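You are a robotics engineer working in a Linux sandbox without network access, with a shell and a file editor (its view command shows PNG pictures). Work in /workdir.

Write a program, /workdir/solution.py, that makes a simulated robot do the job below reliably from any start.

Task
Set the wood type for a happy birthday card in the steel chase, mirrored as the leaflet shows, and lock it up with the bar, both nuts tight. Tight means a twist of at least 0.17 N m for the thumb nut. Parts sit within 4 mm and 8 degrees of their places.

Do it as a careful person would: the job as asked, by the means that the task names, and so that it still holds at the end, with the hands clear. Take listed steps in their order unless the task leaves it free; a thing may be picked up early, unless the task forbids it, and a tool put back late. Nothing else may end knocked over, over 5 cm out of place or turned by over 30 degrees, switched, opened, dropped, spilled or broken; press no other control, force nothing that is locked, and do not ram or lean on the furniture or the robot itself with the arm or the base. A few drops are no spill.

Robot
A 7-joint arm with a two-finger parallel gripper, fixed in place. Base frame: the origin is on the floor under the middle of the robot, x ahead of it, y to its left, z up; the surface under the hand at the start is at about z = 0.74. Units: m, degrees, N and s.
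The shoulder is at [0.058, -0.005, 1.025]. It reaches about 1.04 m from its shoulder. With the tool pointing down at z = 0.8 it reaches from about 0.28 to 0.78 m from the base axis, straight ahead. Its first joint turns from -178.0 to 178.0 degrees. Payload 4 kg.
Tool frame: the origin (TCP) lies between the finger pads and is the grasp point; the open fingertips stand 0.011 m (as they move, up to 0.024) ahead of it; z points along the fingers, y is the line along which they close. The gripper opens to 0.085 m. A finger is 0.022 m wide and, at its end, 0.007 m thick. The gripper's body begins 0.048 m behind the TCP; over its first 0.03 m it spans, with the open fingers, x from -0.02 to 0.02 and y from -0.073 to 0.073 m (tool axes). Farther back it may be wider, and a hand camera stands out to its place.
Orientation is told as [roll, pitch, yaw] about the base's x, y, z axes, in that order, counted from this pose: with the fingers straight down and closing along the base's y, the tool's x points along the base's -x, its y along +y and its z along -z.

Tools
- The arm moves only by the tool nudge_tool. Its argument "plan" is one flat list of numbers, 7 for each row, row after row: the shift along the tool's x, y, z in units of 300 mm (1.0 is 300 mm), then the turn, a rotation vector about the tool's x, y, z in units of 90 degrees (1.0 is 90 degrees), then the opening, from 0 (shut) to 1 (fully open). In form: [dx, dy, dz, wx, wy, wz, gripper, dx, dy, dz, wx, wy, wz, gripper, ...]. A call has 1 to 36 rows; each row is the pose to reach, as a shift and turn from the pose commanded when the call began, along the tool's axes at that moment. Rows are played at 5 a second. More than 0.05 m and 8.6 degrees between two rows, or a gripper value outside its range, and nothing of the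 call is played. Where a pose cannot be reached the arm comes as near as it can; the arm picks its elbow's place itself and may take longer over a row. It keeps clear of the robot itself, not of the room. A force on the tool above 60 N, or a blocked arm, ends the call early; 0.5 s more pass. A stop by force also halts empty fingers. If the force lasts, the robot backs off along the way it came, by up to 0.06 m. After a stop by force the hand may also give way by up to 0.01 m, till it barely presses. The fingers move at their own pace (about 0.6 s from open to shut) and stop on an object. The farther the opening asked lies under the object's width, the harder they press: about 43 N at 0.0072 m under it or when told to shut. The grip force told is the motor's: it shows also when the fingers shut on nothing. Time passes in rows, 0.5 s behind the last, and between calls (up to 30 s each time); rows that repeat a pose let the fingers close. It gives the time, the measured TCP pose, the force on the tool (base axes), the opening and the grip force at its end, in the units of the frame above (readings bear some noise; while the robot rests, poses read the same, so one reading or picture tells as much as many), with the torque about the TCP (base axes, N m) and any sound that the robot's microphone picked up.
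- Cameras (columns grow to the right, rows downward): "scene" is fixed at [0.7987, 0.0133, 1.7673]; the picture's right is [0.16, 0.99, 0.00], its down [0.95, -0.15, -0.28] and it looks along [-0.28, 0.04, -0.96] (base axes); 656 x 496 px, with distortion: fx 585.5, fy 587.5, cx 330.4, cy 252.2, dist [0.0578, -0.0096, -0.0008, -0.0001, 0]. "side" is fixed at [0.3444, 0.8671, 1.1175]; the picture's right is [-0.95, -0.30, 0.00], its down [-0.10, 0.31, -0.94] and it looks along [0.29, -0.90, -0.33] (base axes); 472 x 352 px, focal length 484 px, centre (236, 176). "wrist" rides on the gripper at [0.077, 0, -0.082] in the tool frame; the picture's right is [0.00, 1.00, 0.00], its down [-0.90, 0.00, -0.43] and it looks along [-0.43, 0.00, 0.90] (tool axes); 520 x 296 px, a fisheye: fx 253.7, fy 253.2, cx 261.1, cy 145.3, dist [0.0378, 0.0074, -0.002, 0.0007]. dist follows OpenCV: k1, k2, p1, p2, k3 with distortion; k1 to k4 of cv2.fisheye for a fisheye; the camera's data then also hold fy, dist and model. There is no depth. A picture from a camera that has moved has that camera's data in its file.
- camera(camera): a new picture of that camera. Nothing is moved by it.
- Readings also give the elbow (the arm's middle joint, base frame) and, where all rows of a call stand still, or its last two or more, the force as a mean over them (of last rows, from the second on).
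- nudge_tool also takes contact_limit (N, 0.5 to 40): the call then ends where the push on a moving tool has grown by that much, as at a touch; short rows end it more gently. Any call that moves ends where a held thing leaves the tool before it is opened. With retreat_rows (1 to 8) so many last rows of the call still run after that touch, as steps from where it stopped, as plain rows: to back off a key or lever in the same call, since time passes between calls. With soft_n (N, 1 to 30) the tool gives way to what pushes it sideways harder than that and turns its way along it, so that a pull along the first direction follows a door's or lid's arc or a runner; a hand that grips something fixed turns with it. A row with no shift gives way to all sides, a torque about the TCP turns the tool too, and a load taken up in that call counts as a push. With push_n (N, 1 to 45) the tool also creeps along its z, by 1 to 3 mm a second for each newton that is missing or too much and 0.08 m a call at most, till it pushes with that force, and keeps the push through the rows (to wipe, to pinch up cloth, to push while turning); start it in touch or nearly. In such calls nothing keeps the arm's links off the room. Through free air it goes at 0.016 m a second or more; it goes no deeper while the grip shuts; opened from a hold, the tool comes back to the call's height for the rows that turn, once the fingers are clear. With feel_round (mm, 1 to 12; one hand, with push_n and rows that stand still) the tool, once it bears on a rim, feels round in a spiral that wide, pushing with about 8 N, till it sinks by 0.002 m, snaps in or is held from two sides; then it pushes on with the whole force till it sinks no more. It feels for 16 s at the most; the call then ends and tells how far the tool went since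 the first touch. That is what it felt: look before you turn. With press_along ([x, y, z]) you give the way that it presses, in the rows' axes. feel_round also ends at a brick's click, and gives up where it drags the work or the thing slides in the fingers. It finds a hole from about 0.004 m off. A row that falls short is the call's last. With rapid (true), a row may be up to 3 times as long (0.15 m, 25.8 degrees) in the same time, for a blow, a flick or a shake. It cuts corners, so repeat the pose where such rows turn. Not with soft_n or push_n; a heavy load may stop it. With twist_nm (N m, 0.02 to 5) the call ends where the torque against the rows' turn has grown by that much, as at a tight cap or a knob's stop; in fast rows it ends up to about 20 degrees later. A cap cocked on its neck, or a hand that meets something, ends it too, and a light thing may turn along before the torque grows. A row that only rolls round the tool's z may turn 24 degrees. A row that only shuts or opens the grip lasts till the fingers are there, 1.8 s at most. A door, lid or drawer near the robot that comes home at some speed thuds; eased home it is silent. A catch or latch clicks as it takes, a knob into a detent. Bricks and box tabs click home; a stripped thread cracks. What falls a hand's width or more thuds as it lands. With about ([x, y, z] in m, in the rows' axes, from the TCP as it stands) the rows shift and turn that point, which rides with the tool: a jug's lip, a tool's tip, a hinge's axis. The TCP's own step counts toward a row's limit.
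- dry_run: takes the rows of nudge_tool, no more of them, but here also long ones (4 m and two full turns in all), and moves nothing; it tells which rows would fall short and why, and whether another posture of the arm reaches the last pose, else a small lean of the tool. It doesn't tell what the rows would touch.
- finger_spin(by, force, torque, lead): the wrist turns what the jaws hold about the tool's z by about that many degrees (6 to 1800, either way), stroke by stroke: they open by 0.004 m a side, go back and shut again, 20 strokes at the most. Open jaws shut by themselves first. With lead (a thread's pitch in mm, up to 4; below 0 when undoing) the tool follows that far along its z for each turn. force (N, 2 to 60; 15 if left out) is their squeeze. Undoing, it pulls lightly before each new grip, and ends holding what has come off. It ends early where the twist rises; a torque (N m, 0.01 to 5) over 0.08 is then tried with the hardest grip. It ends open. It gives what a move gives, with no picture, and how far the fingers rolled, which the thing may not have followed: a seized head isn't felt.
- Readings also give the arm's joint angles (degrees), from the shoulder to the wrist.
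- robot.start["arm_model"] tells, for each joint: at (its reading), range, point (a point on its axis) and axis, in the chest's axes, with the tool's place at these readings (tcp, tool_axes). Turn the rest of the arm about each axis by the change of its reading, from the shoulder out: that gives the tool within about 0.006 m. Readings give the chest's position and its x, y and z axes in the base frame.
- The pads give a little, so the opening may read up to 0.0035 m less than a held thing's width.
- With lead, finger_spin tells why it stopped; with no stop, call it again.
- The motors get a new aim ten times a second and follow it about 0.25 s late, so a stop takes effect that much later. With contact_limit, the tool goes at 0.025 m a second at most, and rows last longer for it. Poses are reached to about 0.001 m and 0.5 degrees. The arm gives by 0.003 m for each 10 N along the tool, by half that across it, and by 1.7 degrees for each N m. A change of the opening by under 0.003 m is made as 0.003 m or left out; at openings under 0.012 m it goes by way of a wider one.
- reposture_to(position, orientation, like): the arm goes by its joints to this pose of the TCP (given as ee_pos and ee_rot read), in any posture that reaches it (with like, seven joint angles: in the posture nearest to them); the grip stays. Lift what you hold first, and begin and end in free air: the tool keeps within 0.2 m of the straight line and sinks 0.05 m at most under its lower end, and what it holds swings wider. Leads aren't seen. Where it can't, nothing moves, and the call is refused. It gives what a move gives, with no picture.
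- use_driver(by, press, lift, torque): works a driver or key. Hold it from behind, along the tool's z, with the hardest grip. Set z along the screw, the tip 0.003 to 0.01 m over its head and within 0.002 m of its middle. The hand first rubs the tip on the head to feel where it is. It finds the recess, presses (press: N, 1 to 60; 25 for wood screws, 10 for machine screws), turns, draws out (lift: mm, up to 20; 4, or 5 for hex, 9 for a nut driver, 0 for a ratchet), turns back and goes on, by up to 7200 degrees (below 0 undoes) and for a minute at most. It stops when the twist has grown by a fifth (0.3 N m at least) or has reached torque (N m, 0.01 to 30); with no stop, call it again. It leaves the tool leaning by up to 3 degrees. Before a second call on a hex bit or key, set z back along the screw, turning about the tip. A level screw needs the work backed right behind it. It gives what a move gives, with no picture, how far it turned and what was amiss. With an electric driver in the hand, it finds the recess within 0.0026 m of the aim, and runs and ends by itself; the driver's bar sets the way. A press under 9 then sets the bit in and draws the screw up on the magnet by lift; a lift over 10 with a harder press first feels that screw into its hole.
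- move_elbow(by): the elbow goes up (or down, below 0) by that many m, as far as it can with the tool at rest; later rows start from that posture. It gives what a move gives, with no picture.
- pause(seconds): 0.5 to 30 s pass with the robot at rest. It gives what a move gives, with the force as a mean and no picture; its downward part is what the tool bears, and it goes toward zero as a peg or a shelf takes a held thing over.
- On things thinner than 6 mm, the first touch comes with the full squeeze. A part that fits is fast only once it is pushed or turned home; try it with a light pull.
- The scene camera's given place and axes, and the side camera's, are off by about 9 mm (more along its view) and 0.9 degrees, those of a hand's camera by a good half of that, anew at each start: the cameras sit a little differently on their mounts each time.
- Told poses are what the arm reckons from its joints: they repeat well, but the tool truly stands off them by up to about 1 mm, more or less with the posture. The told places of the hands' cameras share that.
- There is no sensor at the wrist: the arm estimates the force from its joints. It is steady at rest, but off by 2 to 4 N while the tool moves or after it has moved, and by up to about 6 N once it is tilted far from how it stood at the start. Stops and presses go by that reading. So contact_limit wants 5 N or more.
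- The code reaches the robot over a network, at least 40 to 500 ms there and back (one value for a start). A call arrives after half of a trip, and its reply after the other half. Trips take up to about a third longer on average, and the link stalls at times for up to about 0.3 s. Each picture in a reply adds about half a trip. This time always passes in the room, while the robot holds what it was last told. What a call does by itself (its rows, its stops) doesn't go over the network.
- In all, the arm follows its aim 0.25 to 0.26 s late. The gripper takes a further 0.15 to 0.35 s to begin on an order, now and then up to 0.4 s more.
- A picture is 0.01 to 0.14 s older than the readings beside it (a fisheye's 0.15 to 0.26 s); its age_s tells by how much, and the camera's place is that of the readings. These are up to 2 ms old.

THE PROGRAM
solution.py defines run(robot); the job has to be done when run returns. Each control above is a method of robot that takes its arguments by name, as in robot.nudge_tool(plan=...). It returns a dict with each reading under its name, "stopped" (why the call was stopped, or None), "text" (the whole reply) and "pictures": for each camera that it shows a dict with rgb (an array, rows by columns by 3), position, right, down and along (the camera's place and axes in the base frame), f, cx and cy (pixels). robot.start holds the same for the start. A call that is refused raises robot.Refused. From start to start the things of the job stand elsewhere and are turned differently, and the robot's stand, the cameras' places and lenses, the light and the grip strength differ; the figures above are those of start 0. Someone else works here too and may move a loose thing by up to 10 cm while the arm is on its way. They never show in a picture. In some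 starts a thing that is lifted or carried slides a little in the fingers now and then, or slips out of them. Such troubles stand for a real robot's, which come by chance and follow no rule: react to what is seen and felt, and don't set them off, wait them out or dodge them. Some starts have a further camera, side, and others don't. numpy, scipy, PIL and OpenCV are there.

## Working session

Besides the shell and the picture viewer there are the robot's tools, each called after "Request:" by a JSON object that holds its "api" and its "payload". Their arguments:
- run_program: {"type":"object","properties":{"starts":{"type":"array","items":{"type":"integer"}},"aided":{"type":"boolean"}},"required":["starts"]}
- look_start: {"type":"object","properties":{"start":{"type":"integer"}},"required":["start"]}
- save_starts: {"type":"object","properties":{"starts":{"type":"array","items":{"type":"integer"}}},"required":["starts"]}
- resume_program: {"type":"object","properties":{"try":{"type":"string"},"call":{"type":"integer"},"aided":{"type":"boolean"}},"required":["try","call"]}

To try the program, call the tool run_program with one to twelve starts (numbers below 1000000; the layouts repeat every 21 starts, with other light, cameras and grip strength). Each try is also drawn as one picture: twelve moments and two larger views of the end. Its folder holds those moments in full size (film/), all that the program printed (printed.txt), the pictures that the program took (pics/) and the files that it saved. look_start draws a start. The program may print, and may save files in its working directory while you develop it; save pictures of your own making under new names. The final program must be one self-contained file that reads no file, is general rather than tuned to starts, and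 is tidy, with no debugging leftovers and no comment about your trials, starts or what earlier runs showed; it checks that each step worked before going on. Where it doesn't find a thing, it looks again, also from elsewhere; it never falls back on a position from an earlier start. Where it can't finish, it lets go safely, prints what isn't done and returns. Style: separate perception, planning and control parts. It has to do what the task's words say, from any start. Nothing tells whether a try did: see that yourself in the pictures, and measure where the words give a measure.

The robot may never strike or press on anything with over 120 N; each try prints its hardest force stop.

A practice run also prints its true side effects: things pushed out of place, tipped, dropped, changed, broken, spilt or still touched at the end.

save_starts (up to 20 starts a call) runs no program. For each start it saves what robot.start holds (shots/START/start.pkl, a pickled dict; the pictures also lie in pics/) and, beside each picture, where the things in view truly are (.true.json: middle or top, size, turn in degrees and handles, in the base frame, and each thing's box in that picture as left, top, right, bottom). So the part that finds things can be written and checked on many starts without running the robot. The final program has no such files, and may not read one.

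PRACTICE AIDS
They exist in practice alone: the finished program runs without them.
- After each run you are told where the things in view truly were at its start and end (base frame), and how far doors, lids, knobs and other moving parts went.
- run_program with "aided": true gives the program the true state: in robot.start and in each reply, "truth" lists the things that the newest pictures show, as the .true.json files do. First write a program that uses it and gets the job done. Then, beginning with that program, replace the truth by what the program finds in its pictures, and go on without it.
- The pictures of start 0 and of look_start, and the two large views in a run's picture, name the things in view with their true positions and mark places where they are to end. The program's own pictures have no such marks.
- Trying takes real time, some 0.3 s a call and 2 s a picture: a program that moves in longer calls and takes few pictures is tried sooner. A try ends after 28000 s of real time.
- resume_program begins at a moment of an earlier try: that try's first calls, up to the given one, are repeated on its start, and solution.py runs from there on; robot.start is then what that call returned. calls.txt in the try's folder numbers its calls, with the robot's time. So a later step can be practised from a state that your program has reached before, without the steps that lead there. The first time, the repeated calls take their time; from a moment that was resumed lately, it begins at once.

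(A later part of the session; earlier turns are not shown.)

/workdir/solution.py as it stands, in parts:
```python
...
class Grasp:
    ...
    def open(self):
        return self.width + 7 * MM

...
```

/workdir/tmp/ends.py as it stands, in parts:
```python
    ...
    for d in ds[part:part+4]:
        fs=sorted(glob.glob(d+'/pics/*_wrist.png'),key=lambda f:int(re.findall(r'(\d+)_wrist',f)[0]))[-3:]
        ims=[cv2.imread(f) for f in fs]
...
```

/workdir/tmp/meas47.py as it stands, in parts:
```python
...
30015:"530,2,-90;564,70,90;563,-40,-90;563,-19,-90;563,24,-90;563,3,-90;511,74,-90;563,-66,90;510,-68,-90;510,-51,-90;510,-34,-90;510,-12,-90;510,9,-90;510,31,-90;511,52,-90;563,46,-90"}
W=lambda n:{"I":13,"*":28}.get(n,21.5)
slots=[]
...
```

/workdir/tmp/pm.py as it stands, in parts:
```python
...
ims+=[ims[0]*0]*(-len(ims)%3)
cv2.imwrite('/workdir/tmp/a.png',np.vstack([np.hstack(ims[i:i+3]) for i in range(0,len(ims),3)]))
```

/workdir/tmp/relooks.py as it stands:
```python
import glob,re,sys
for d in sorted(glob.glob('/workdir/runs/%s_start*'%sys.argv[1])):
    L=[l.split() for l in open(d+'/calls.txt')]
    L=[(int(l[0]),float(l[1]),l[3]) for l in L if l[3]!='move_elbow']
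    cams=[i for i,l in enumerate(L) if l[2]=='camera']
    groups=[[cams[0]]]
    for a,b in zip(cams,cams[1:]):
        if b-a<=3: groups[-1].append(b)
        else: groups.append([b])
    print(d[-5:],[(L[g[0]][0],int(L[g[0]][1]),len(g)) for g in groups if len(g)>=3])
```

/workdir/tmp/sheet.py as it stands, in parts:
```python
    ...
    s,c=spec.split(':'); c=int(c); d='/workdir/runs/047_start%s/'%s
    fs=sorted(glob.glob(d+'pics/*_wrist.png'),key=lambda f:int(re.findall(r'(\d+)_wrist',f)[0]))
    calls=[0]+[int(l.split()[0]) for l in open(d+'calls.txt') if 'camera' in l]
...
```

View /workdir/tmp/s1.png

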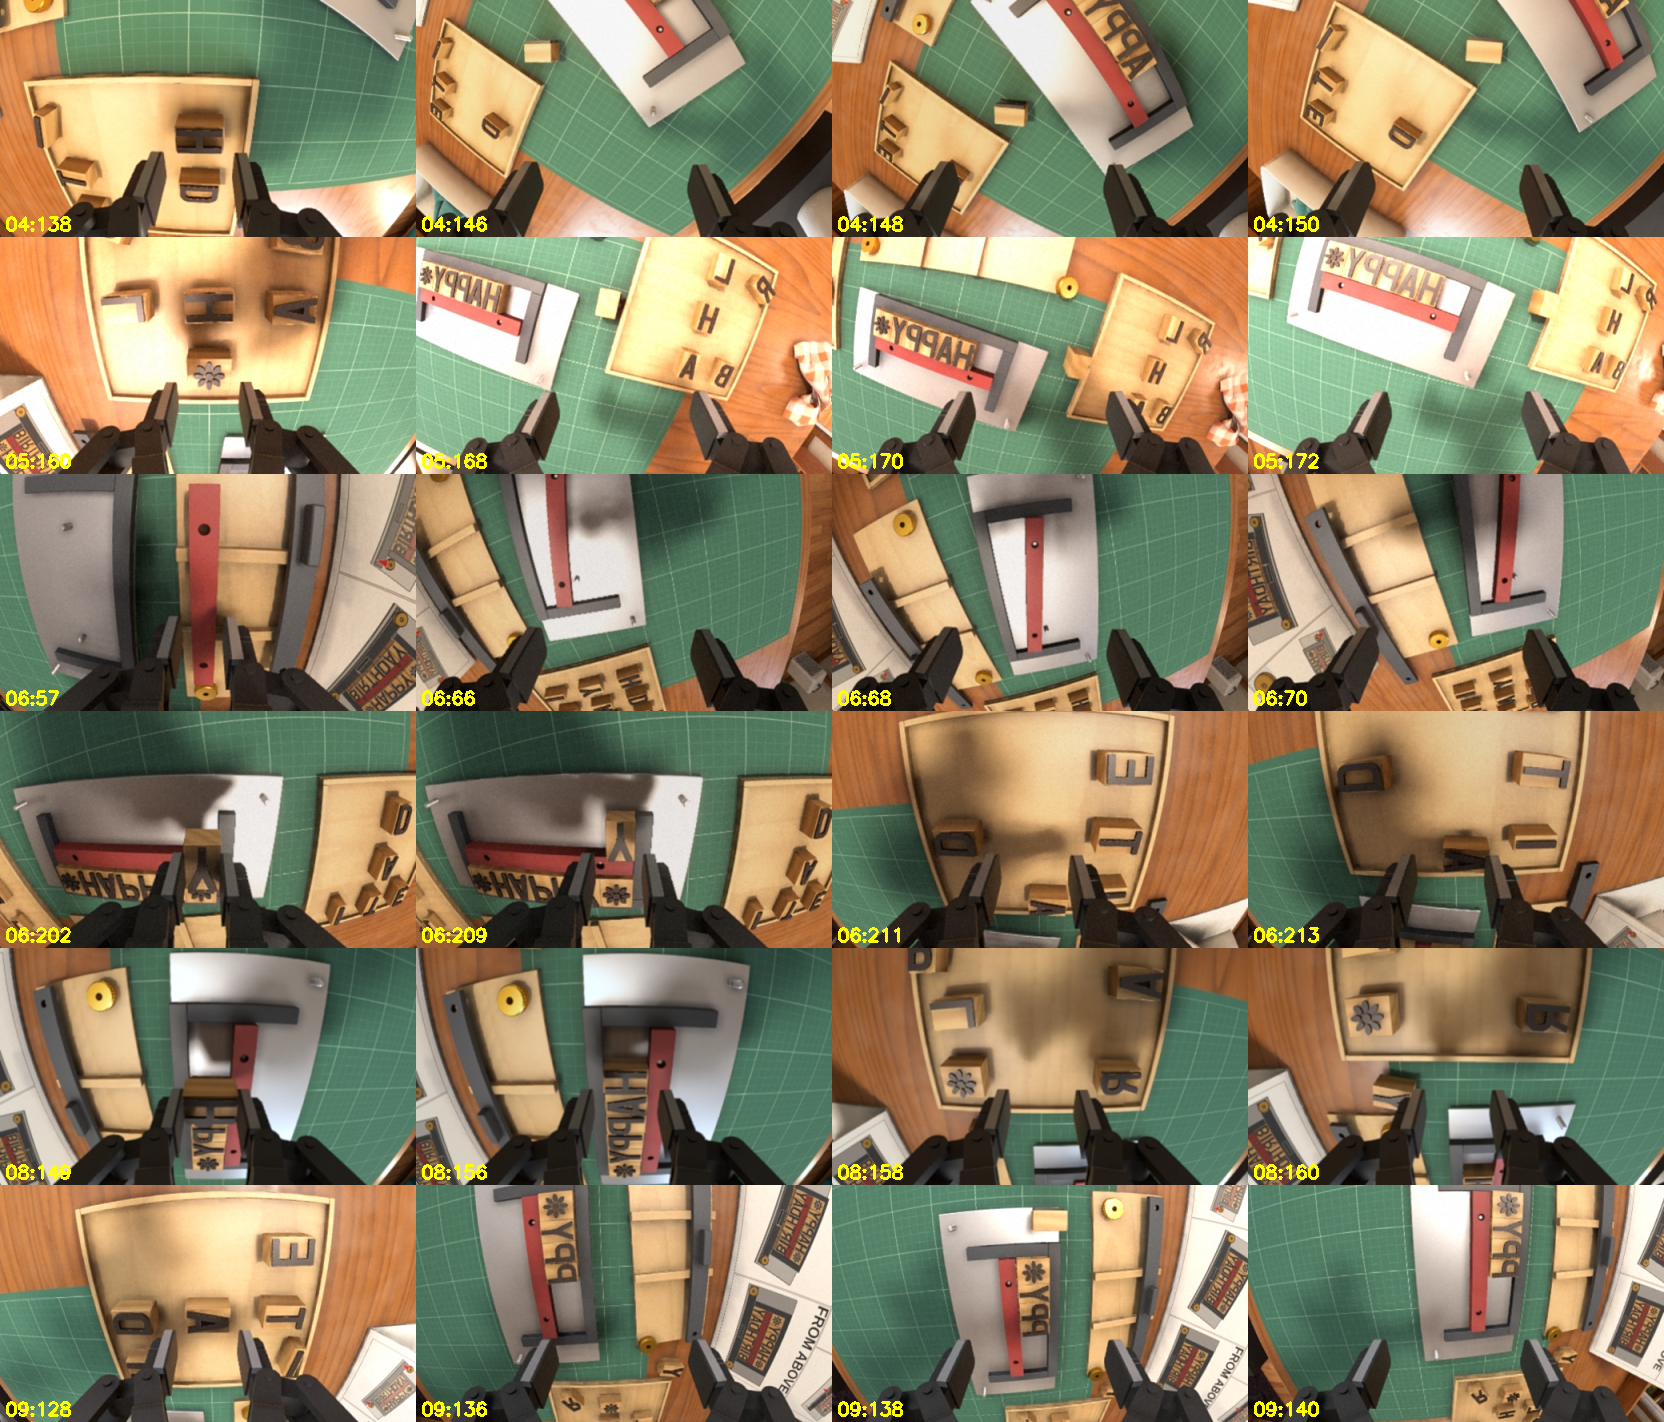

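View /workdir/tmp/s2.png

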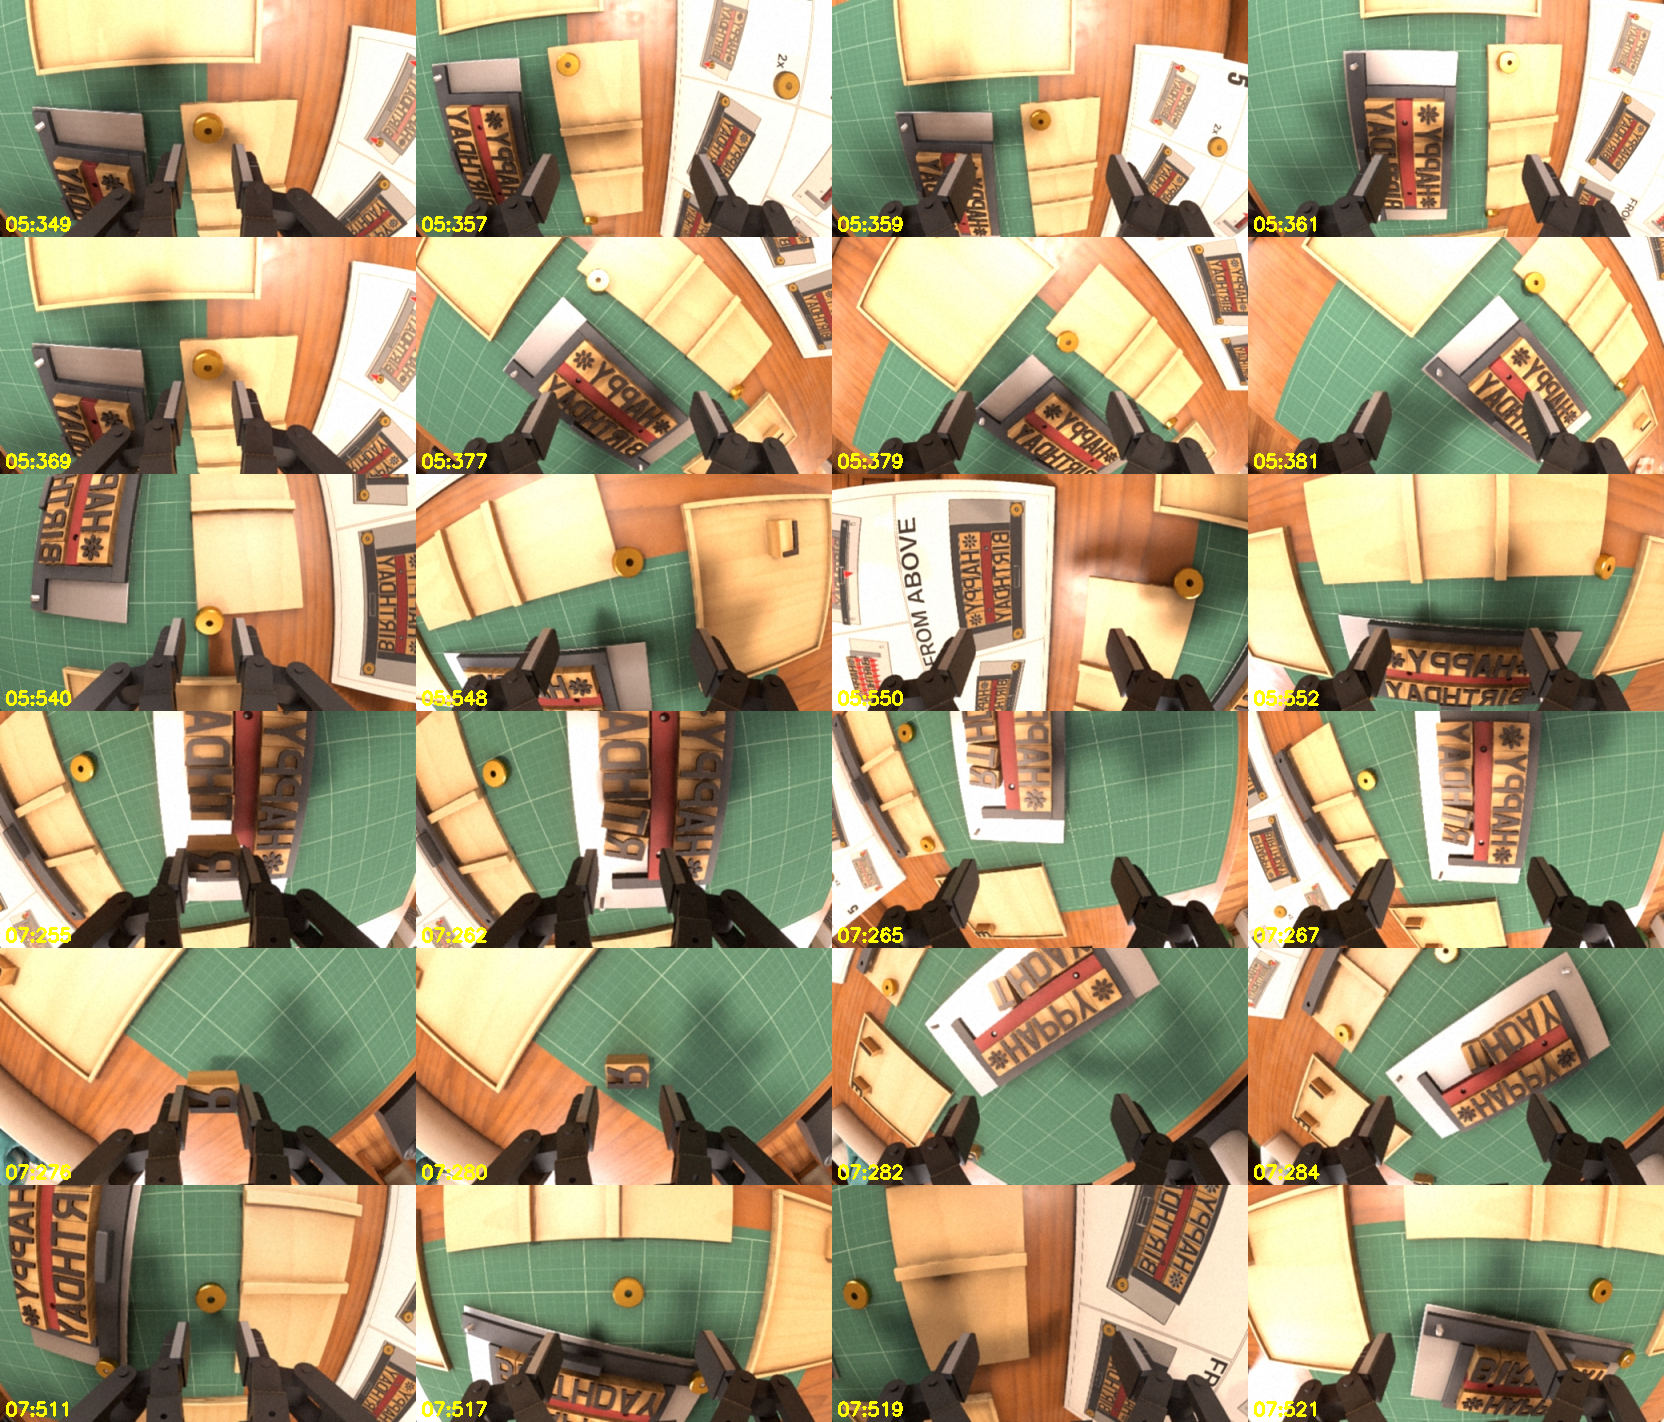

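View /workdir/tmp/s3.png

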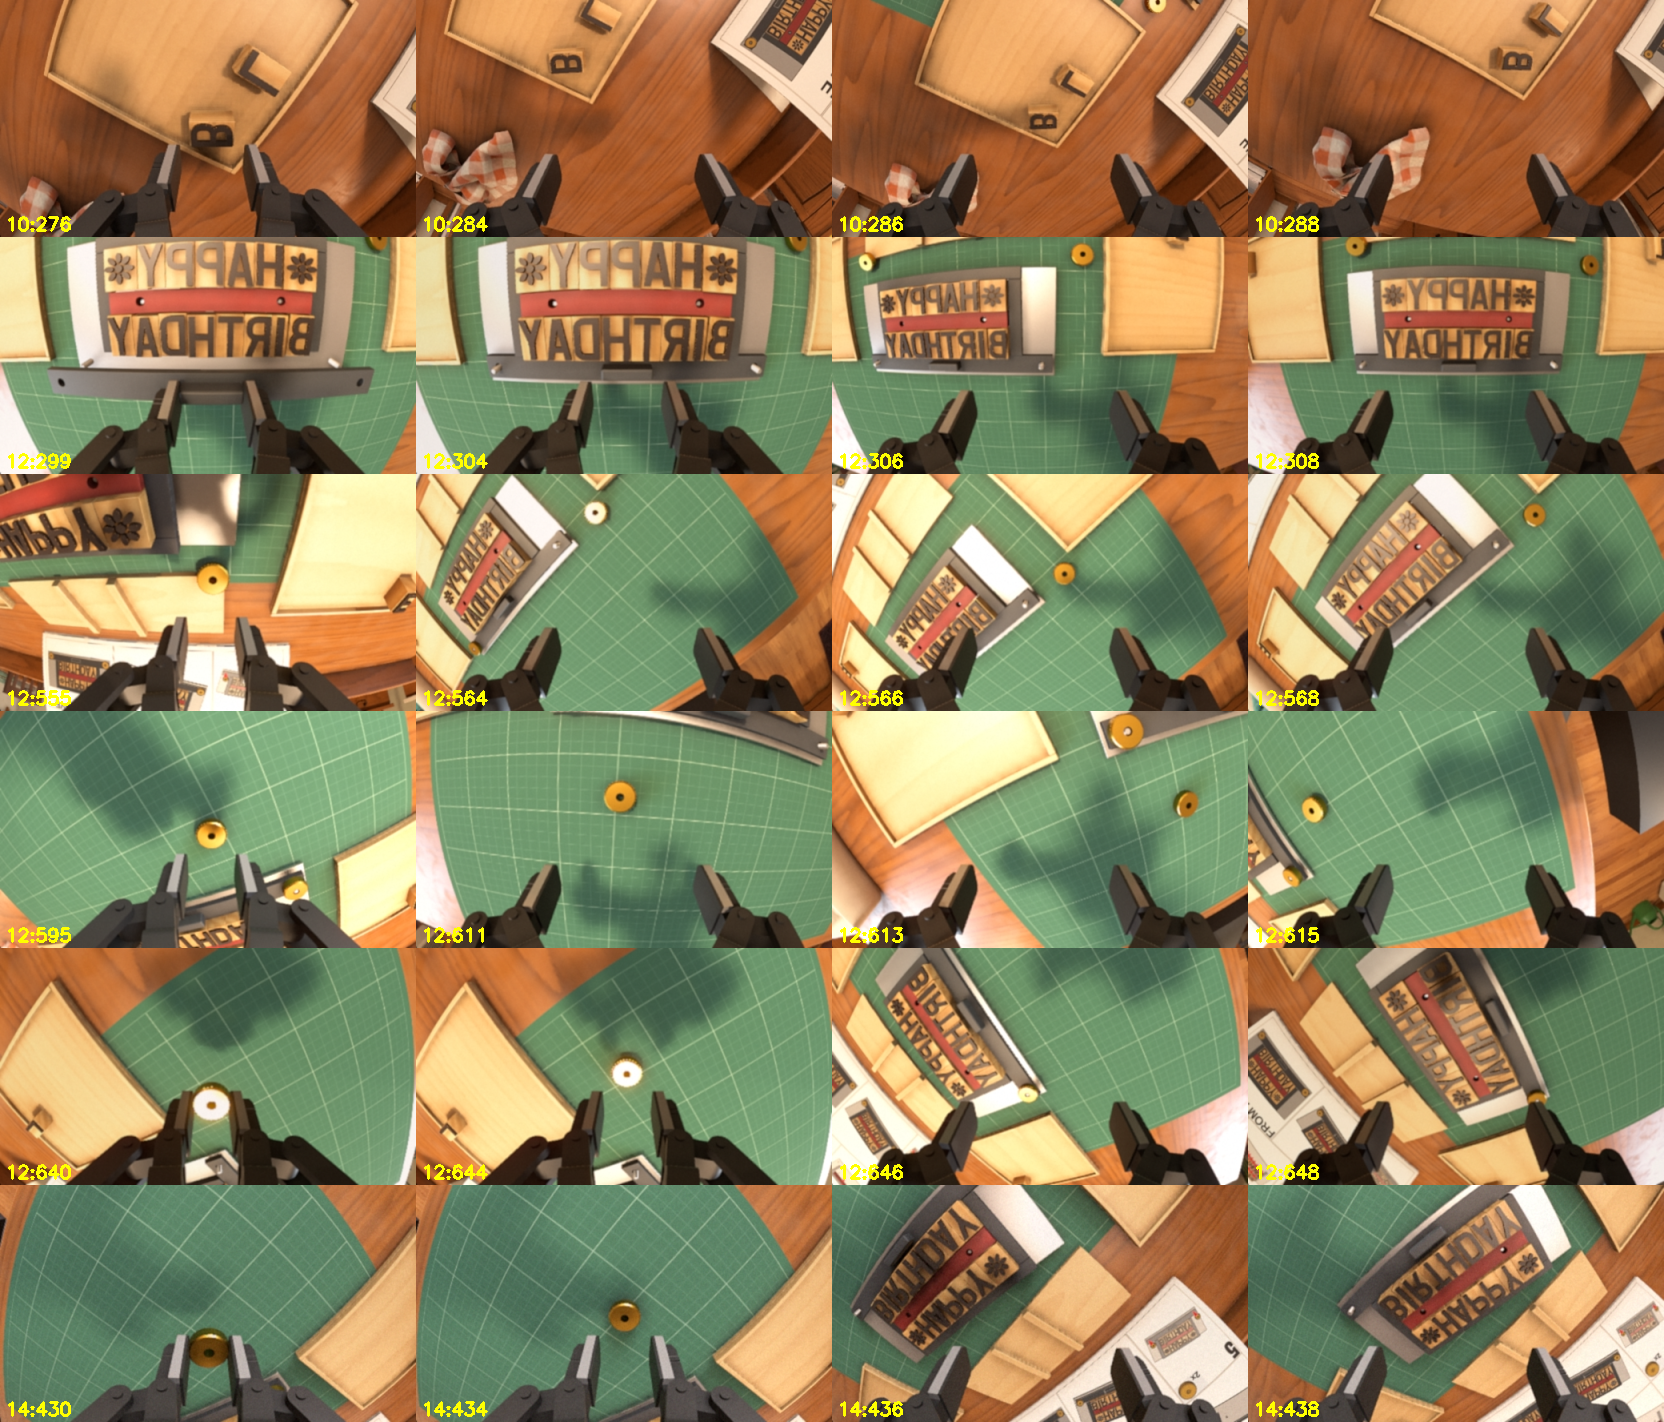

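Request:
{"api": "run_program", "payload": {"starts": [30016,30017,30018,30019,30020,30021,30022,30023,30024], "aided": false}}

```text
start 30016: the program ran to its end; ended at 1123 s after 713 calls; force stops 0; side effects: none; picture: runs/048_start30016/film.png
truly, at the start (base frame, m): type chase middle [0.587, 0.092, 0.751], turned -87.0 degrees; daisy block middle [0.65, 0.427, 0.757], turned -87.0 degrees; letter h block middle [0.59, 0.323, 0.757], turned -89.0 degrees; letter a block middle [0.65, 0.375, 0.757], turned -92.0 degrees; letter p block middle [0.59, 0.427, 0.757], turned -93.0 degrees; letter p block middle [0.642, -0.238, 0.757], turned -103.0 degrees; letter y block middle [0.65, 0.323, 0.757], turned -90.0 degrees; daisy block middle [0.661, -0.135, 0.757], turned -100.0 degrees; letter b block middle [0.583, -0.227, 0.757], turned -102.0 degrees; letter i block middle [0.7, 0.316, 0.757], turned -31.0 degrees; letter r block middle [0.601, -0.125, 0.757], turned -99.0 degrees; letter t block middle [0.71, 0.375, 0.757], turned -93.0 degrees; letter h block middle [0.651, -0.186, 0.757], turned -98.0 degrees; letter d block middle [0.59, 0.375, 0.757], turned -91.0 degrees; letter a block middle [0.592, -0.176, 0.757], turned -97.0 degrees; letter y block middle [0.72, -0.146, 0.757], turned -101.0 degrees
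truly, at the end (base frame, m): type chase middle [0.587, 0.092, 0.751], turned -88.0 degrees; daisy block middle [0.618, 0.162, 0.758], turned -88.0 degrees; letter h block middle [0.623, 0.052, 0.758], turned -88.0 degrees; letter a block middle [0.622, 0.073, 0.758], turned -88.0 degrees; letter p block middle [0.619, 0.116, 0.758], turned -88.0 degrees; letter p block middle [0.62, 0.095, 0.758], turned -88.0 degrees; letter y block middle [0.619, 0.138, 0.758], turned -88.0 degrees; daisy block middle [0.624, 0.027, 0.758], turned 93.0 degrees; letter b block middle [0.571, 0.019, 0.758], turned -87.0 degrees; letter i block middle [0.57, 0.038, 0.758], turned -88.0 degrees; letter r block middle [0.57, 0.056, 0.758], turned -87.0 degrees; letter t block middle [0.568, 0.077, 0.758], turned -87.0 degrees; letter h block middle [0.568, 0.099, 0.758], turned -87.0 degrees; letter d block middle [0.567, 0.12, 0.758], turned -87.0 degrees; letter a block middle [0.566, 0.142, 0.758], turned -88.0 degrees; letter y block middle [0.565, 0.163, 0.758], turned -88.0 degrees
The type is set and locked up, and both nuts are tight.

start 30017: the program ran to its end; ended at 1043 s after 674 calls; force stops 0; side effects: none; picture: runs/048_start30017/film.png
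truly, at the start (base frame, m): type chase middle [0.542, 0.014, 0.751], turned -82.0 degrees; daisy block middle [0.65, 0.327, 0.757], turned -87.0 degrees; letter h block middle [0.59, 0.223, 0.757], turned -89.0 degrees; letter a block middle [0.65, 0.275, 0.757], turned -92.0 degrees; letter p block middle [0.59, 0.327, 0.757], turned -93.0 degrees; letter p block middle [0.649, -0.334, 0.757], turned -91.0 degrees; letter y block middle [0.65, 0.223, 0.757], turned -90.0 degrees; daisy block middle [0.63, -0.215, 0.757], turned -3.0 degrees; letter b block middle [0.59, -0.322, 0.757], turned -78.0 degrees; letter i block middle [0.71, 0.223, 0.757], turned -91.0 degrees; letter r block middle [0.586, -0.231, 0.757], turned -87.0 degrees; letter t block middle [0.71, 0.275, 0.757], turned -93.0 degrees; letter h block middle [0.647, -0.282, 0.757], turned -86.0 degrees; letter d block middle [0.59, 0.275, 0.757], turned -91.0 degrees; letter a block middle [0.587, -0.283, 0.757], turned -85.0 degrees; letter y block middle [0.709, -0.237, 0.757], turned 111.0 degrees
truly, at the end (base frame, m): type chase middle [0.542, 0.014, 0.751], turned -82.0 degrees; daisy block middle [0.567, 0.087, 0.758], turned 98.0 degrees; letter h block middle [0.581, -0.023, 0.758], turned -82.0 degrees; letter a block middle [0.578, -0.002, 0.758], turned -82.0 degrees; letter p block middle [0.573, 0.041, 0.758], turned -82.0 degrees; letter p block middle [0.576, 0.02, 0.758], turned -82.0 degrees; letter y block middle [0.57, 0.062, 0.758], turned -82.0 degrees; daisy block middle [0.585, -0.048, 0.758], turned 98.0 degrees; letter b block middle [0.534, -0.059, 0.758], turned -82.0 degrees; letter i block middle [0.531, -0.041, 0.758], turned -82.0 degrees; letter r block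 middle [0.529, -0.024, 0.758], turned -82.0 degrees; letter t block middle [0.526, -0.003, 0.758], turned -82.0 degrees; letter h block middle [0.523, 0.019, 0.758], turned -82.0 degrees; letter d block middle [0.52, 0.04, 0.758], turned -82.0 degrees; letter a block middle [0.517, 0.061, 0.758], turned -82.0 degrees; letter y block middle [0.514, 0.083, 0.758], turned -82.0 degrees
The type is set and locked up, and both nuts are tight.

start 30018: the program ran to its end; ended at 1204 s after 750 calls; force stops 0; side effects: none; picture: runs/048_start30018/film.png
truly, at the start (base frame, m): type chase middle [0.517, -0.03, 0.751], turned -42.0 degrees; daisy block middle [0.65, 0.277, 0.757], turned -87.0 degrees; letter h block middle [0.59, 0.173, 0.757], turned -89.0 degrees; letter a block middle [0.65, 0.225, 0.757], turned -92.0 degrees; letter p block middle [0.59, 0.277, 0.757], turned -93.0 degrees; letter p block middle [0.715, -0.38, 0.757], turned -46.0 degrees; letter y block middle [0.65, 0.173, 0.757], turned -90.0 degrees; daisy block middle [0.648, -0.297, 0.757], turned -79.0 degrees; letter b block middle [0.641, -0.42, 0.757], turned 110.0 degrees; letter i block middle [0.774, 0.177, 0.746], turned 178.0 degrees; letter r block middle [0.59, -0.309, 0.757], turned -78.0 degrees; letter t block middle [0.71, 0.225, 0.757], turned -93.0 degrees; letter h block middle [0.659, -0.348, 0.757], turned -77.0 degrees; letter d block middle [0.59, 0.225, 0.757], turned -91.0 degrees; letter a block middle [0.6, -0.36, 0.757], turned -76.0 degrees; letter y block middle [0.707, -0.285, 0.757], turned -80.0 degrees
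truly, at the end (base frame, m): type chase middle [0.517, -0.03, 0.751], turned -42.0 degrees; daisy block middle [0.489, 0.041, 0.758], turned -42.0 degrees; letter h block middle [0.571, -0.033, 0.758], turned -42.0 degrees; letter a block middle [0.555, -0.019, 0.758], turned -42.0 degrees; letter p block middle [0.539, -0.004, 0.758], turned -42.0 degrees; letter p block middle [0.523, 0.01, 0.758], turned -42.0 degrees; letter y block middle [0.451, 0.004, 0.758], turned -42.0 degrees; daisy block middle [0.59, -0.05, 0.758], turned -42.0 degrees; letter b block middle [0.557, -0.092, 0.758], turned -42.0 degrees; letter i block middle [0.543, -0.08, 0.758], turned -42.0 degrees; letter r block middle [0.53, -0.069, 0.758], turned -42.0 degrees; letter t block middle [0.514, -0.054, 0.758], turned -42.0 degrees; letter h block middle [0.498, -0.04, 0.758], turned -42.0 degrees; letter d block middle [0.482, -0.025, 0.758], turned -42.0 degrees; letter a block middle [0.466, -0.011, 0.758], turned -42.0 degrees; letter y block middle [0.507, 0.025, 0.758], turned -42.0 degrees
The type is set and locked up, and both nuts are tight.

start 30019: the program ran to its end; ended at 1046 s after 682 calls; force stops 0; side effects: none; picture: runs/048_start30019/film.png
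truly, at the start (base frame, m): type chase middle [0.519, 0.05, 0.751], turned -65.0 degrees; daisy block middle [0.65, 0.377, 0.757], turned -87.0 degrees; letter h block middle [0.59, 0.273, 0.757], turned -89.0 degrees; letter a block middle [0.65, 0.325, 0.757], turned -92.0 degrees; letter p block middle [0.59, 0.377, 0.757], turned -93.0 degrees; letter p block middle [0.664, -0.282, 0.757], turned 11.0 degrees; letter y block middle [0.65, 0.273, 0.757], turned -90.0 degrees; daisy block middle [0.65, -0.173, 0.757], turned -90.0 degrees; letter b block middle [0.649, -0.229, 0.757], turned -41.0 degrees; letter i block middle [0.71, 0.273, 0.757], turned -91.0 degrees; letter r block middle [0.59, -0.173, 0.757], turned -89.0 degrees; letter t block middle [0.71, 0.325, 0.757], turned -93.0 degrees; letter h block middle [0.713, -0.272, 0.757], turned -63.0 degrees; letter d block middle [0.59, 0.325, 0.757], turned -91.0 degrees; letter a block middle [0.59, -0.225, 0.757], turned -87.0 degrees; letter y block middle [0.773, -0.133, 0.752], turned 86.0 degrees
truly, at the end (base frame, m): type chase middle [0.519, 0.05, 0.751], turned -65.0 degrees; daisy block middle [0.521, 0.127, 0.758], turned 115.0 degrees; letter h block middle [0.568, 0.027, 0.758], turned -65.0 degrees; letter a block middle [0.559, 0.046, 0.758], turned -65.0 degrees; letter p block middle [0.549, 0.066, 0.758], turned -65.0 degrees; letter p block middle [0.54, 0.085, 0.758], turned -65.0 degrees; letter y block middle [0.531, 0.104, 0.758], turned -65.0 degrees; daisy block middle [0.578, 0.004, 0.758], turned 115.0 degrees; letter b block middle [0.532, -0.021, 0.758], turned -65.0 degrees; letter i block middle [0.525, -0.005, 0.758], turned -65.0 degrees; letter r block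 middle [0.517, 0.01, 0.758], turned -65.0 degrees; letter t block middle [0.508, 0.03, 0.758], turned -65.0 degrees; letter h block middle [0.499, 0.049, 0.758], turned -65.0 degrees; letter d block middle [0.49, 0.069, 0.758], turned -65.0 degrees; letter a block middle [0.481, 0.088, 0.758], turned -65.0 degrees; letter y block middle [0.472, 0.108, 0.758], turned -65.0 degrees
The type is set and locked up, and both nuts are tight.

start 30020: the program ran to its end; ended at 1148 s after 686 calls; force stops 0; side effects: none; picture: runs/048_start30020/film.png
truly, at the start (base frame, m): type chase middle [0.524, 0.145, 0.751], turned 10.0 degrees; daisy block middle [0.65, 0.427, 0.757], turned -87.0 degrees; letter h block middle [0.59, 0.323, 0.757], turned -89.0 degrees; letter a block middle [0.65, 0.375, 0.757], turned -92.0 degrees; letter p block middle [0.59, 0.427, 0.757], turned -93.0 degrees; letter p block middle [0.716, -0.235, 0.757], turned -109.0 degrees; letter y block middle [0.538, 0.278, 0.752], turned -156.0 degrees; daisy block middle [0.65, -0.123, 0.757], turned -90.0 degrees; letter b block middle [0.575, -0.224, 0.757], turned -107.0 degrees; letter i block middle [0.642, 0.254, 0.746], turned -146.0 degrees; letter r block middle [0.573, -0.15, 0.757], turned -16.0 degrees; letter t block middle [0.71, 0.375, 0.757], turned -93.0 degrees; letter h block middle [0.623, -0.17, 0.757], turned -136.0 degrees; letter d block middle [0.729, 0.326, 0.757], turned 160.0 degrees; letter a block middle [0.628, -0.062, 0.752], turned -86.0 degrees; letter y block middle [0.728, -0.111, 0.757], turned -155.0 degrees
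truly, at the end (base frame, m): type chase middle [0.524, 0.145, 0.751], turned 10.0 degrees; daisy block middle [0.45, 0.166, 0.758], turned -170.0 degrees; letter h block middle [0.56, 0.186, 0.758], turned 10.0 degrees; letter a block middle [0.538, 0.182, 0.758], turned 10.0 degrees; letter p block middle [0.517, 0.178, 0.758], turned 10.0 degrees; letter p block middle [0.496, 0.174, 0.758], turned 10.0 degrees; letter y block middle [0.457, 0.114, 0.758], turned 10.0 degrees; daisy block middle [0.585, 0.19, 0.758], turned 11.0 degrees; letter b block middle [0.597, 0.138, 0.758], turned 10.0 degrees; letter i block middle [0.58, 0.135, 0.758], turned 10.0 degrees; letter r block middle [0.563, 0.132, 0.758], turned 10.0 degrees; letter t block middle [0.541, 0.128, 0.758], turned 10.0 degrees; letter h block middle [0.52, 0.125, 0.758], turned 10.0 degrees; letter d block middle [0.499, 0.121, 0.758], turned 10.0 degrees; letter a block middle [0.478, 0.117, 0.758], turned 10.0 degrees; letter y block middle [0.475, 0.17, 0.758], turned 10.0 degrees
The type is set and locked up, and both nuts are tight.

start 30021: the program ran to its end; ended at 1002 s after 681 calls; force stops 0; side effects: none; picture: runs/048_start30021/film.png
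truly, at the start (base frame, m): type chase middle [0.536, 0.008, 0.751], turned -90.0 degrees; daisy block middle [0.6, 0.327, 0.757], turned -87.0 degrees; letter h block middle [0.54, 0.223, 0.757], turned -89.0 degrees; letter a block middle [0.6, 0.275, 0.757], turned -92.0 degrees; letter p block middle [0.54, 0.327, 0.757], turned -93.0 degrees; letter p block middle [0.6, -0.327, 0.757], turned -93.0 degrees; letter y block middle [0.6, 0.223, 0.757], turned -90.0 degrees; daisy block middle [0.6, -0.223, 0.757], turned -90.0 degrees; letter b block middle [0.54, -0.327, 0.757], turned -92.0 degrees; letter i block middle [0.671, 0.226, 0.757], turned -24.0 degrees; letter r block middle [0.54, -0.223, 0.757], turned -89.0 degrees; letter t block middle [0.67, 0.276, 0.757], turned -103.0 degrees; letter h block middle [0.6, -0.275, 0.757], turned -88.0 degrees; letter d block middle [0.54, 0.275, 0.757], turned -91.0 degrees; letter a block middle [0.54, -0.275, 0.757], turned -87.0 degrees; letter y block middle [0.67, -0.208, 0.757], turned -31.0 degrees
truly, at the end (base frame, m): type chase middle [0.538, 0.009, 0.751], turned -91.0 degrees; daisy block middle [0.573, 0.077, 0.758], turned 89.0 degrees; letter h block middle [0.57, -0.034, 0.758], turned -91.0 degrees; letter a block middle [0.571, -0.012, 0.758], turned -91.0 degrees; letter p block middle [0.572, 0.031, 0.758], turned -91.0 degrees; letter p block middle [0.571, 0.009, 0.758], turned -91.0 degrees; letter y block middle [0.52, 0.081, 0.758], turned -91.0 degrees; daisy block middle [0.57, -0.059, 0.758], turned 89.0 degrees; letter b block middle [0.518, -0.062, 0.758], turned -91.0 degrees; letter i block middle [0.517, -0.044, 0.758], turned -91.0 degrees; letter r block middle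 [0.518, -0.027, 0.758], turned -91.0 degrees; letter t block middle [0.518, -0.005, 0.758], turned -91.0 degrees; letter h block middle [0.518, 0.016, 0.758], turned -91.0 degrees; letter d block middle [0.519, 0.038, 0.758], turned -91.0 degrees; letter a block middle [0.519, 0.059, 0.758], turned -91.0 degrees; letter y block middle [0.572, 0.052, 0.758], turned -91.0 degrees
The type is set and locked up, and both nuts are tight.

start 30022: the program ran to its end; ended at 1750 s after 1019 calls; force stops 0; side effects: none; picture: runs/048_start30022/film.png
truly, at the start (base frame, m): type chase middle [0.518, 0.055, 0.751], turned -172.0 degrees; daisy block middle [0.65, 0.427, 0.757], turned -87.0 degrees; letter h block middle [0.59, 0.323, 0.757], turned -89.0 degrees; letter a block middle [0.65, 0.375, 0.757], turned -92.0 degrees; letter p block middle [0.581, 0.444, 0.757], turned 9.0 degrees; letter p block middle [0.645, -0.237, 0.757], turned -102.0 degrees; letter y block middle [0.65, 0.323, 0.757], turned -90.0 degrees; daisy block middle [0.66, -0.135, 0.757], turned -99.0 degrees; letter b block middle [0.585, -0.228, 0.757], turned -101.0 degrees; letter i block middle [0.71, 0.323, 0.757], turned -91.0 degrees; letter r block middle [0.718, -0.24, 0.757], turned -21.0 degrees; letter t block middle [0.71, 0.375, 0.757], turned -93.0 degrees; letter h block middle [0.653, -0.186, 0.757], turned -97.0 degrees; letter d block middle [0.575, 0.381, 0.757], turned -152.0 degrees; letter a block middle [0.593, -0.177, 0.757], turned -96.0 degrees; letter y block middle [0.72, -0.144, 0.757], turned -100.0 degrees
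truly, at the end (base frame, m): type chase middle [0.518, 0.057, 0.751], turned -173.0 degrees; daisy block middle [0.59, 0.032, 0.758], turned 7.0 degrees; letter h block middle [0.48, 0.018, 0.758], turned 7.0 degrees; letter a block middle [0.502, 0.02, 0.758], turned -173.0 degrees; letter p block middle [0.544, 0.026, 0.758], turned -173.0 degrees; letter p block middle [0.523, 0.023, 0.758], turned -173.0 degrees; letter y block middle [0.566, 0.029, 0.758], turned -173.0 degrees; daisy block middle [0.456, 0.015, 0.758], turned 7.0 degrees; letter b block middle [0.445, 0.067, 0.758], turned -173.0 degrees; letter i block middle [0.463, 0.068, 0.758], turned 7.0 degrees; letter r block middle [0.48, 0.071, 0.758], turned -173.0 degrees; letter t block middle [0.501, 0.074, 0.758], turned -173.0 degrees; letter h block middle [0.523, 0.077, 0.758], turned 7.0 degrees; letter d block middle [0.544, 0.079, 0.758], turned -173.0 degrees; letter a block middle [0.565, 0.082, 0.758], turned -173.0 degrees; letter y block middle [0.587, 0.084, 0.758], turned -173.0 degrees
The type is set and locked up, and both nuts are tight.

start 30023: the program ran to its end; ended at 1025 s after 694 calls; force stops 0; side effects: none; picture: runs/048_start30023/film.png
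truly, at the start (base frame, m): type chase middle [0.603, 0.072, 0.751], turned -91.0 degrees; daisy block middle [0.65, 0.377, 0.757], turned -87.0 degrees; letter h block middle [0.59, 0.273, 0.757], turned -89.0 degrees; letter a block middle [0.65, 0.325, 0.757], turned -92.0 degrees; letter p block middle [0.59, 0.377, 0.757], turned -93.0 degrees; letter p block middle [0.644, -0.271, 0.757], turned -97.0 degrees; letter y block middle [0.65, 0.273, 0.757], turned -90.0 degrees; daisy block middle [0.651, -0.168, 0.757], turned -94.0 degrees; letter b block middle [0.584, -0.267, 0.757], turned -96.0 degrees; letter i block middle [0.726, 0.255, 0.757], turned -62.0 degrees; letter r block middle [0.704, -0.287, 0.757], turned -103.0 degrees; letter t block middle [0.71, 0.325, 0.757], turned -93.0 degrees; letter h block middle [0.648, -0.22, 0.757], turned -92.0 degrees; letter d block middle [0.59, 0.325, 0.757], turned -91.0 degrees; letter a block middle [0.588, -0.215, 0.757], turned -91.0 degrees; letter y block middle [0.771, -0.184, 0.752], turned 149.0 degrees
truly, at the end (base frame, m): type chase middle [0.604, 0.072, 0.751], turned -91.0 degrees; daisy block middle [0.639, 0.14, 0.758], turned 89.0 degrees; letter h block middle [0.636, 0.029, 0.758], turned -91.0 degrees; letter a block middle [0.637, 0.051, 0.758], turned -91.0 degrees; letter p block middle [0.638, 0.094, 0.758], turned -91.0 degrees; letter p block middle [0.637, 0.072, 0.758], turned -91.0 degrees; letter y block middle [0.638, 0.115, 0.758], turned -91.0 degrees; daisy block middle [0.636, 0.004, 0.758], turned 88.0 degrees; letter b block middle [0.583, 0.001, 0.758], turned -91.0 degrees; letter i block middle [0.583, 0.02, 0.758], turned -91.0 degrees; letter r block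 middle [0.584, 0.037, 0.758], turned -91.0 degrees; letter t block middle [0.584, 0.058, 0.758], turned -91.0 degrees; letter h block middle [0.585, 0.08, 0.758], turned -91.0 degrees; letter d block middle [0.585, 0.101, 0.758], turned -91.0 degrees; letter a block middle [0.586, 0.123, 0.758], turned -91.0 degrees; letter y block middle [0.587, 0.144, 0.758], turned -91.0 degrees
The type is set and locked up, and both nuts are tight.

start 30024: the program ran to its end; ended at 1208 s after 676 calls; force stops 0; side effects: none; picture: runs/048_start30024/film.png
truly, at the start (base frame, m): type chase middle [0.601, -0.049, 0.751], turned -91.0 degrees; daisy block middle [0.65, 0.277, 0.757], turned -87.0 degrees; letter h block middle [0.587, 0.182, 0.757], turned -173.0 degrees; letter a block middle [0.65, 0.225, 0.757], turned -92.0 degrees; letter p block middle [0.59, 0.277, 0.757], turned -93.0 degrees; letter p block middle [0.65, -0.377, 0.757], turned -93.0 degrees; letter y block middle [0.65, 0.173, 0.757], turned -90.0 degrees; daisy block middle [0.655, -0.322, 0.757], turned -132.0 degrees; letter b block middle [0.59, -0.377, 0.757], turned -92.0 degrees; letter i block middle [0.71, 0.173, 0.757], turned -91.0 degrees; letter r block middle [0.59, -0.273, 0.757], turned -89.0 degrees; letter t block middle [0.696, 0.235, 0.757], turned -179.0 degrees; letter h block middle [0.717, -0.371, 0.757], turned 131.0 degrees; letter d block middle [0.59, 0.225, 0.757], turned -91.0 degrees; letter a block middle [0.59, -0.325, 0.757], turned -87.0 degrees; letter y block middle [0.722, -0.274, 0.757], turned 78.0 degrees
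truly, at the end (base frame, m): type chase middle [0.601, -0.049, 0.751], turned -91.0 degrees; daisy block middle [0.636, 0.019, 0.758], turned -91.0 degrees; letter h block middle [0.634, -0.091, 0.758], turned 89.0 degrees; letter a block middle [0.635, -0.07, 0.758], turned -91.0 degrees; letter p block middle [0.635, -0.048, 0.758], turned -91.0 degrees; letter p block middle [0.635, -0.027, 0.758], turned -91.0 degrees; letter y block middle [0.583, 0.023, 0.758], turned -91.0 degrees; daisy block middle [0.634, -0.117, 0.758], turned 89.0 degrees; letter b block middle [0.581, -0.12, 0.758], turned -91.0 degrees; letter i block middle [0.582, -0.101, 0.758], turned -91.0 degrees; letter r block middle [0.582, -0.084, 0.758], turned -91.0 degrees; letter t block middle [0.582, -0.063, 0.758], turned -91.0 degrees; letter h block middle [0.582, -0.041, 0.758], turned 89.0 degrees; letter d block middle [0.583, -0.02, 0.758], turned -91.0 degrees; letter a block middle [0.583, 0.002, 0.758], turned -91.0 degrees; letter y block middle [0.636, -0.005, 0.758], turned -91.0 degrees
The type is set and locked up, and both nuts are tight.
```

```bash
cd /workdir; python - <<'E'
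import re
s=open('tmp/meas47.py').read()
D='''D={
30016:"587,92,-88;618,162,-88;623,52,-88;622,73,-88;619,116,-88;620,95,-88;619,138,-88;624,27,93;571,19,-87;570,38,-88;570,56,-87;568,77,-87;568,99,-87;567,120,-87;566,142,-88;565,163,-88",
30017:"542,14,-82;567,87,98;581,-23,-82;578,-2,-82;573,41,-82;576,20,-82;570,62,-82;585,-48,98;534,-59,-82;531,-41,-82;529,-24,-82;526,-3,-82;523,19,-82;520,40,-82;517,61,-82;514,83,-82",
30018:"517,-30,-42;489,41,-42;571,-33,-42;555,-19,-42;539,-4,-42;523,10,-42;451,4,-42;590,-50,-42;557,-92,-42;543,-80,-42;530,-69,-42;514,-54,-42;498,-40,-42;482,-25,-42;466,-11,-42;507,25,-42",
30019:"519,50,-65;521,127,115;568,27,-65;559,46,-65;549,66,-65;540,85,-65;531,104,-65;578,4,115;532,-21,-65;525,-5,-65;517,10,-65;508,30,-65;499,49,-65;490,69,-65;481,88,-65;472,108,-65",
30020:"524,145,10;450,166,-170;560,186,10;538,182,10;517,178,10;496,174,10;457,114,10;585,190,11;597,138,10;580,135,10;563,132,10;541,128,10;520,125,10;499,121,10;478,117,10;475,170,10",
30021:"538,9,-91;573,77,89;570,-34,-91;571,-12,-91;572,31,-91;571,9,-91;520,81,-91;570,-59,89;518,-62,-91;517,-44,-91;518,-27,-91;518,-5,-91;518,16,-91;519,38,-91;519,59,-91;572,52,-91",
30022:"518,57,-173;590,32,7;480,18,7;502,20,-173;544,26,-173;523,23,-173;566,29,-173;456,15,7;445,67,-173;463,68,7;480,71,-173;501,74,-173;523,77,7;544,79,-173;565,82,-173;587,84,-173",
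30023:"604,72,-91;639,140,89;636,29,-91;637,51,-91;638,94,-91;637,72,-91;638,115,-91;636,4,88;583,1,-91;583,20,-91;584,37,-91;584,58,-91;585,80,-91;585,101,-91;586,123,-91;587,144,-91",
30024:"601,-49,-91;636,19,-91;634,-91,89;635,-70,-91;635,-48,-91;635,-27,-91;583,23,-91;634,-117,89;581,-120,-91;582,-101,-91;582,-84,-91;582,-63,-91;582,-41,89;583,-20,-91;583,2,-91;636,-5,-91"}
'''
exec(s[:s.index('D={')]+D+s[s.index('W=lambda'):])
import cv2,glob,numpy as np
T=[]
for d in sorted(glob.glob('/workdir/runs/048_start*')):
    f=sorted(glob.glob(d+'/pics/*_wrist.png'),key=lambda f:int(re.findall(r'(\d+)_wrist',f)[0]))[-2]
    a=cv2.imread(f); cv2.putText(a,d[-5:],(5,290),0,0.7,(0,255,255),2)
    b=cv2.imread(sorted(glob.glob(d+'/film/*.png'))[-1])[50:346,130:510]
    T.append(np.hstack([a,b]))
T.append(T[0]*0)
cv2.imwrite('/workdir/tmp/a.png',np.vstack([np.hstack(T[i:i+2]) for i in range(0,10,2)]))
E
python tmp/relooks.py 048; md5sum solution.py runs/047_start30004/solution.py runs/048_start30024/solution.py
```

```text
30016 worst mm 2.4 deg 1
30017 worst mm 2.2 deg 0
30018 worst mm 1.7 deg 0
30019 worst mm 2.2 deg 0
30020 worst mm 1.6 deg 1
30021 worst mm 1.2 deg 0
30022 worst mm 2.1 deg 0
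30023 worst mm 1.8 deg 1
30024 worst mm 2.0 deg 0
30016 [(4, 10, 27), (169, 311, 7), (294, 528, 5), (312, 560, 5), (523, 850, 4), (706, 1112, 3)]
30017 [(4, 11, 27), (289, 507, 5), (307, 538, 5), (521, 816, 4), (667, 1032, 3)]
30018 [(4, 10, 31), (100, 193, 4), (326, 585, 5), (344, 620, 5), (566, 933, 4), (581, 959, 5), (742, 1191, 3)]
30019 [(4, 10, 27), (299, 514, 5), (317, 542, 5), (334, 570, 5), (507, 798, 4), (523, 827, 5), (675, 1036, 3)]
30020 [(4, 10, 32), (304, 564, 5), (322, 593, 5), (454, 793, 4), (483, 830, 4), (496, 853, 12), (527, 912, 8), (679, 1138, 3)]
30021 [(4, 10, 27), (286, 480, 5), (304, 511, 5), (523, 781, 4), (674, 992, 3)]
30022 [(4, 9, 27), (235, 408, 4), (318, 605, 5), (335, 660, 5), (352, 714, 5), (369, 757, 5), (386, 790, 5), (434, 871, 5), (493, 958, 5), (510, 1012, 5), (527, 1041, 5), (558, 1094, 5), (606, 1169, 5), (624, 1199, 5), (806, 1453, 4), (824, 1490, 5), (1012, 1740, 3)]
30023 [(4, 9, 27), (152, 261, 4), (209, 355, 4), (314, 522, 5), (332, 550, 5), (541, 810, 4), (687, 1015, 3)]
30024 [(4, 10, 27), (82, 174, 7), (296, 577, 5), (314, 611, 5), (344, 674, 5), (507, 922, 4), (522, 951, 5), (669, 1196, 3)]
e4cb8ab78f04a389ef60e7bde4b1cc9b  solution.py
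e4cb8ab78f04a389ef60e7bde4b1cc9b  runs/047_start30004/solution.py
e4cb8ab78f04a389ef60e7bde4b1cc9b  runs/048_start30024/solution.py
```

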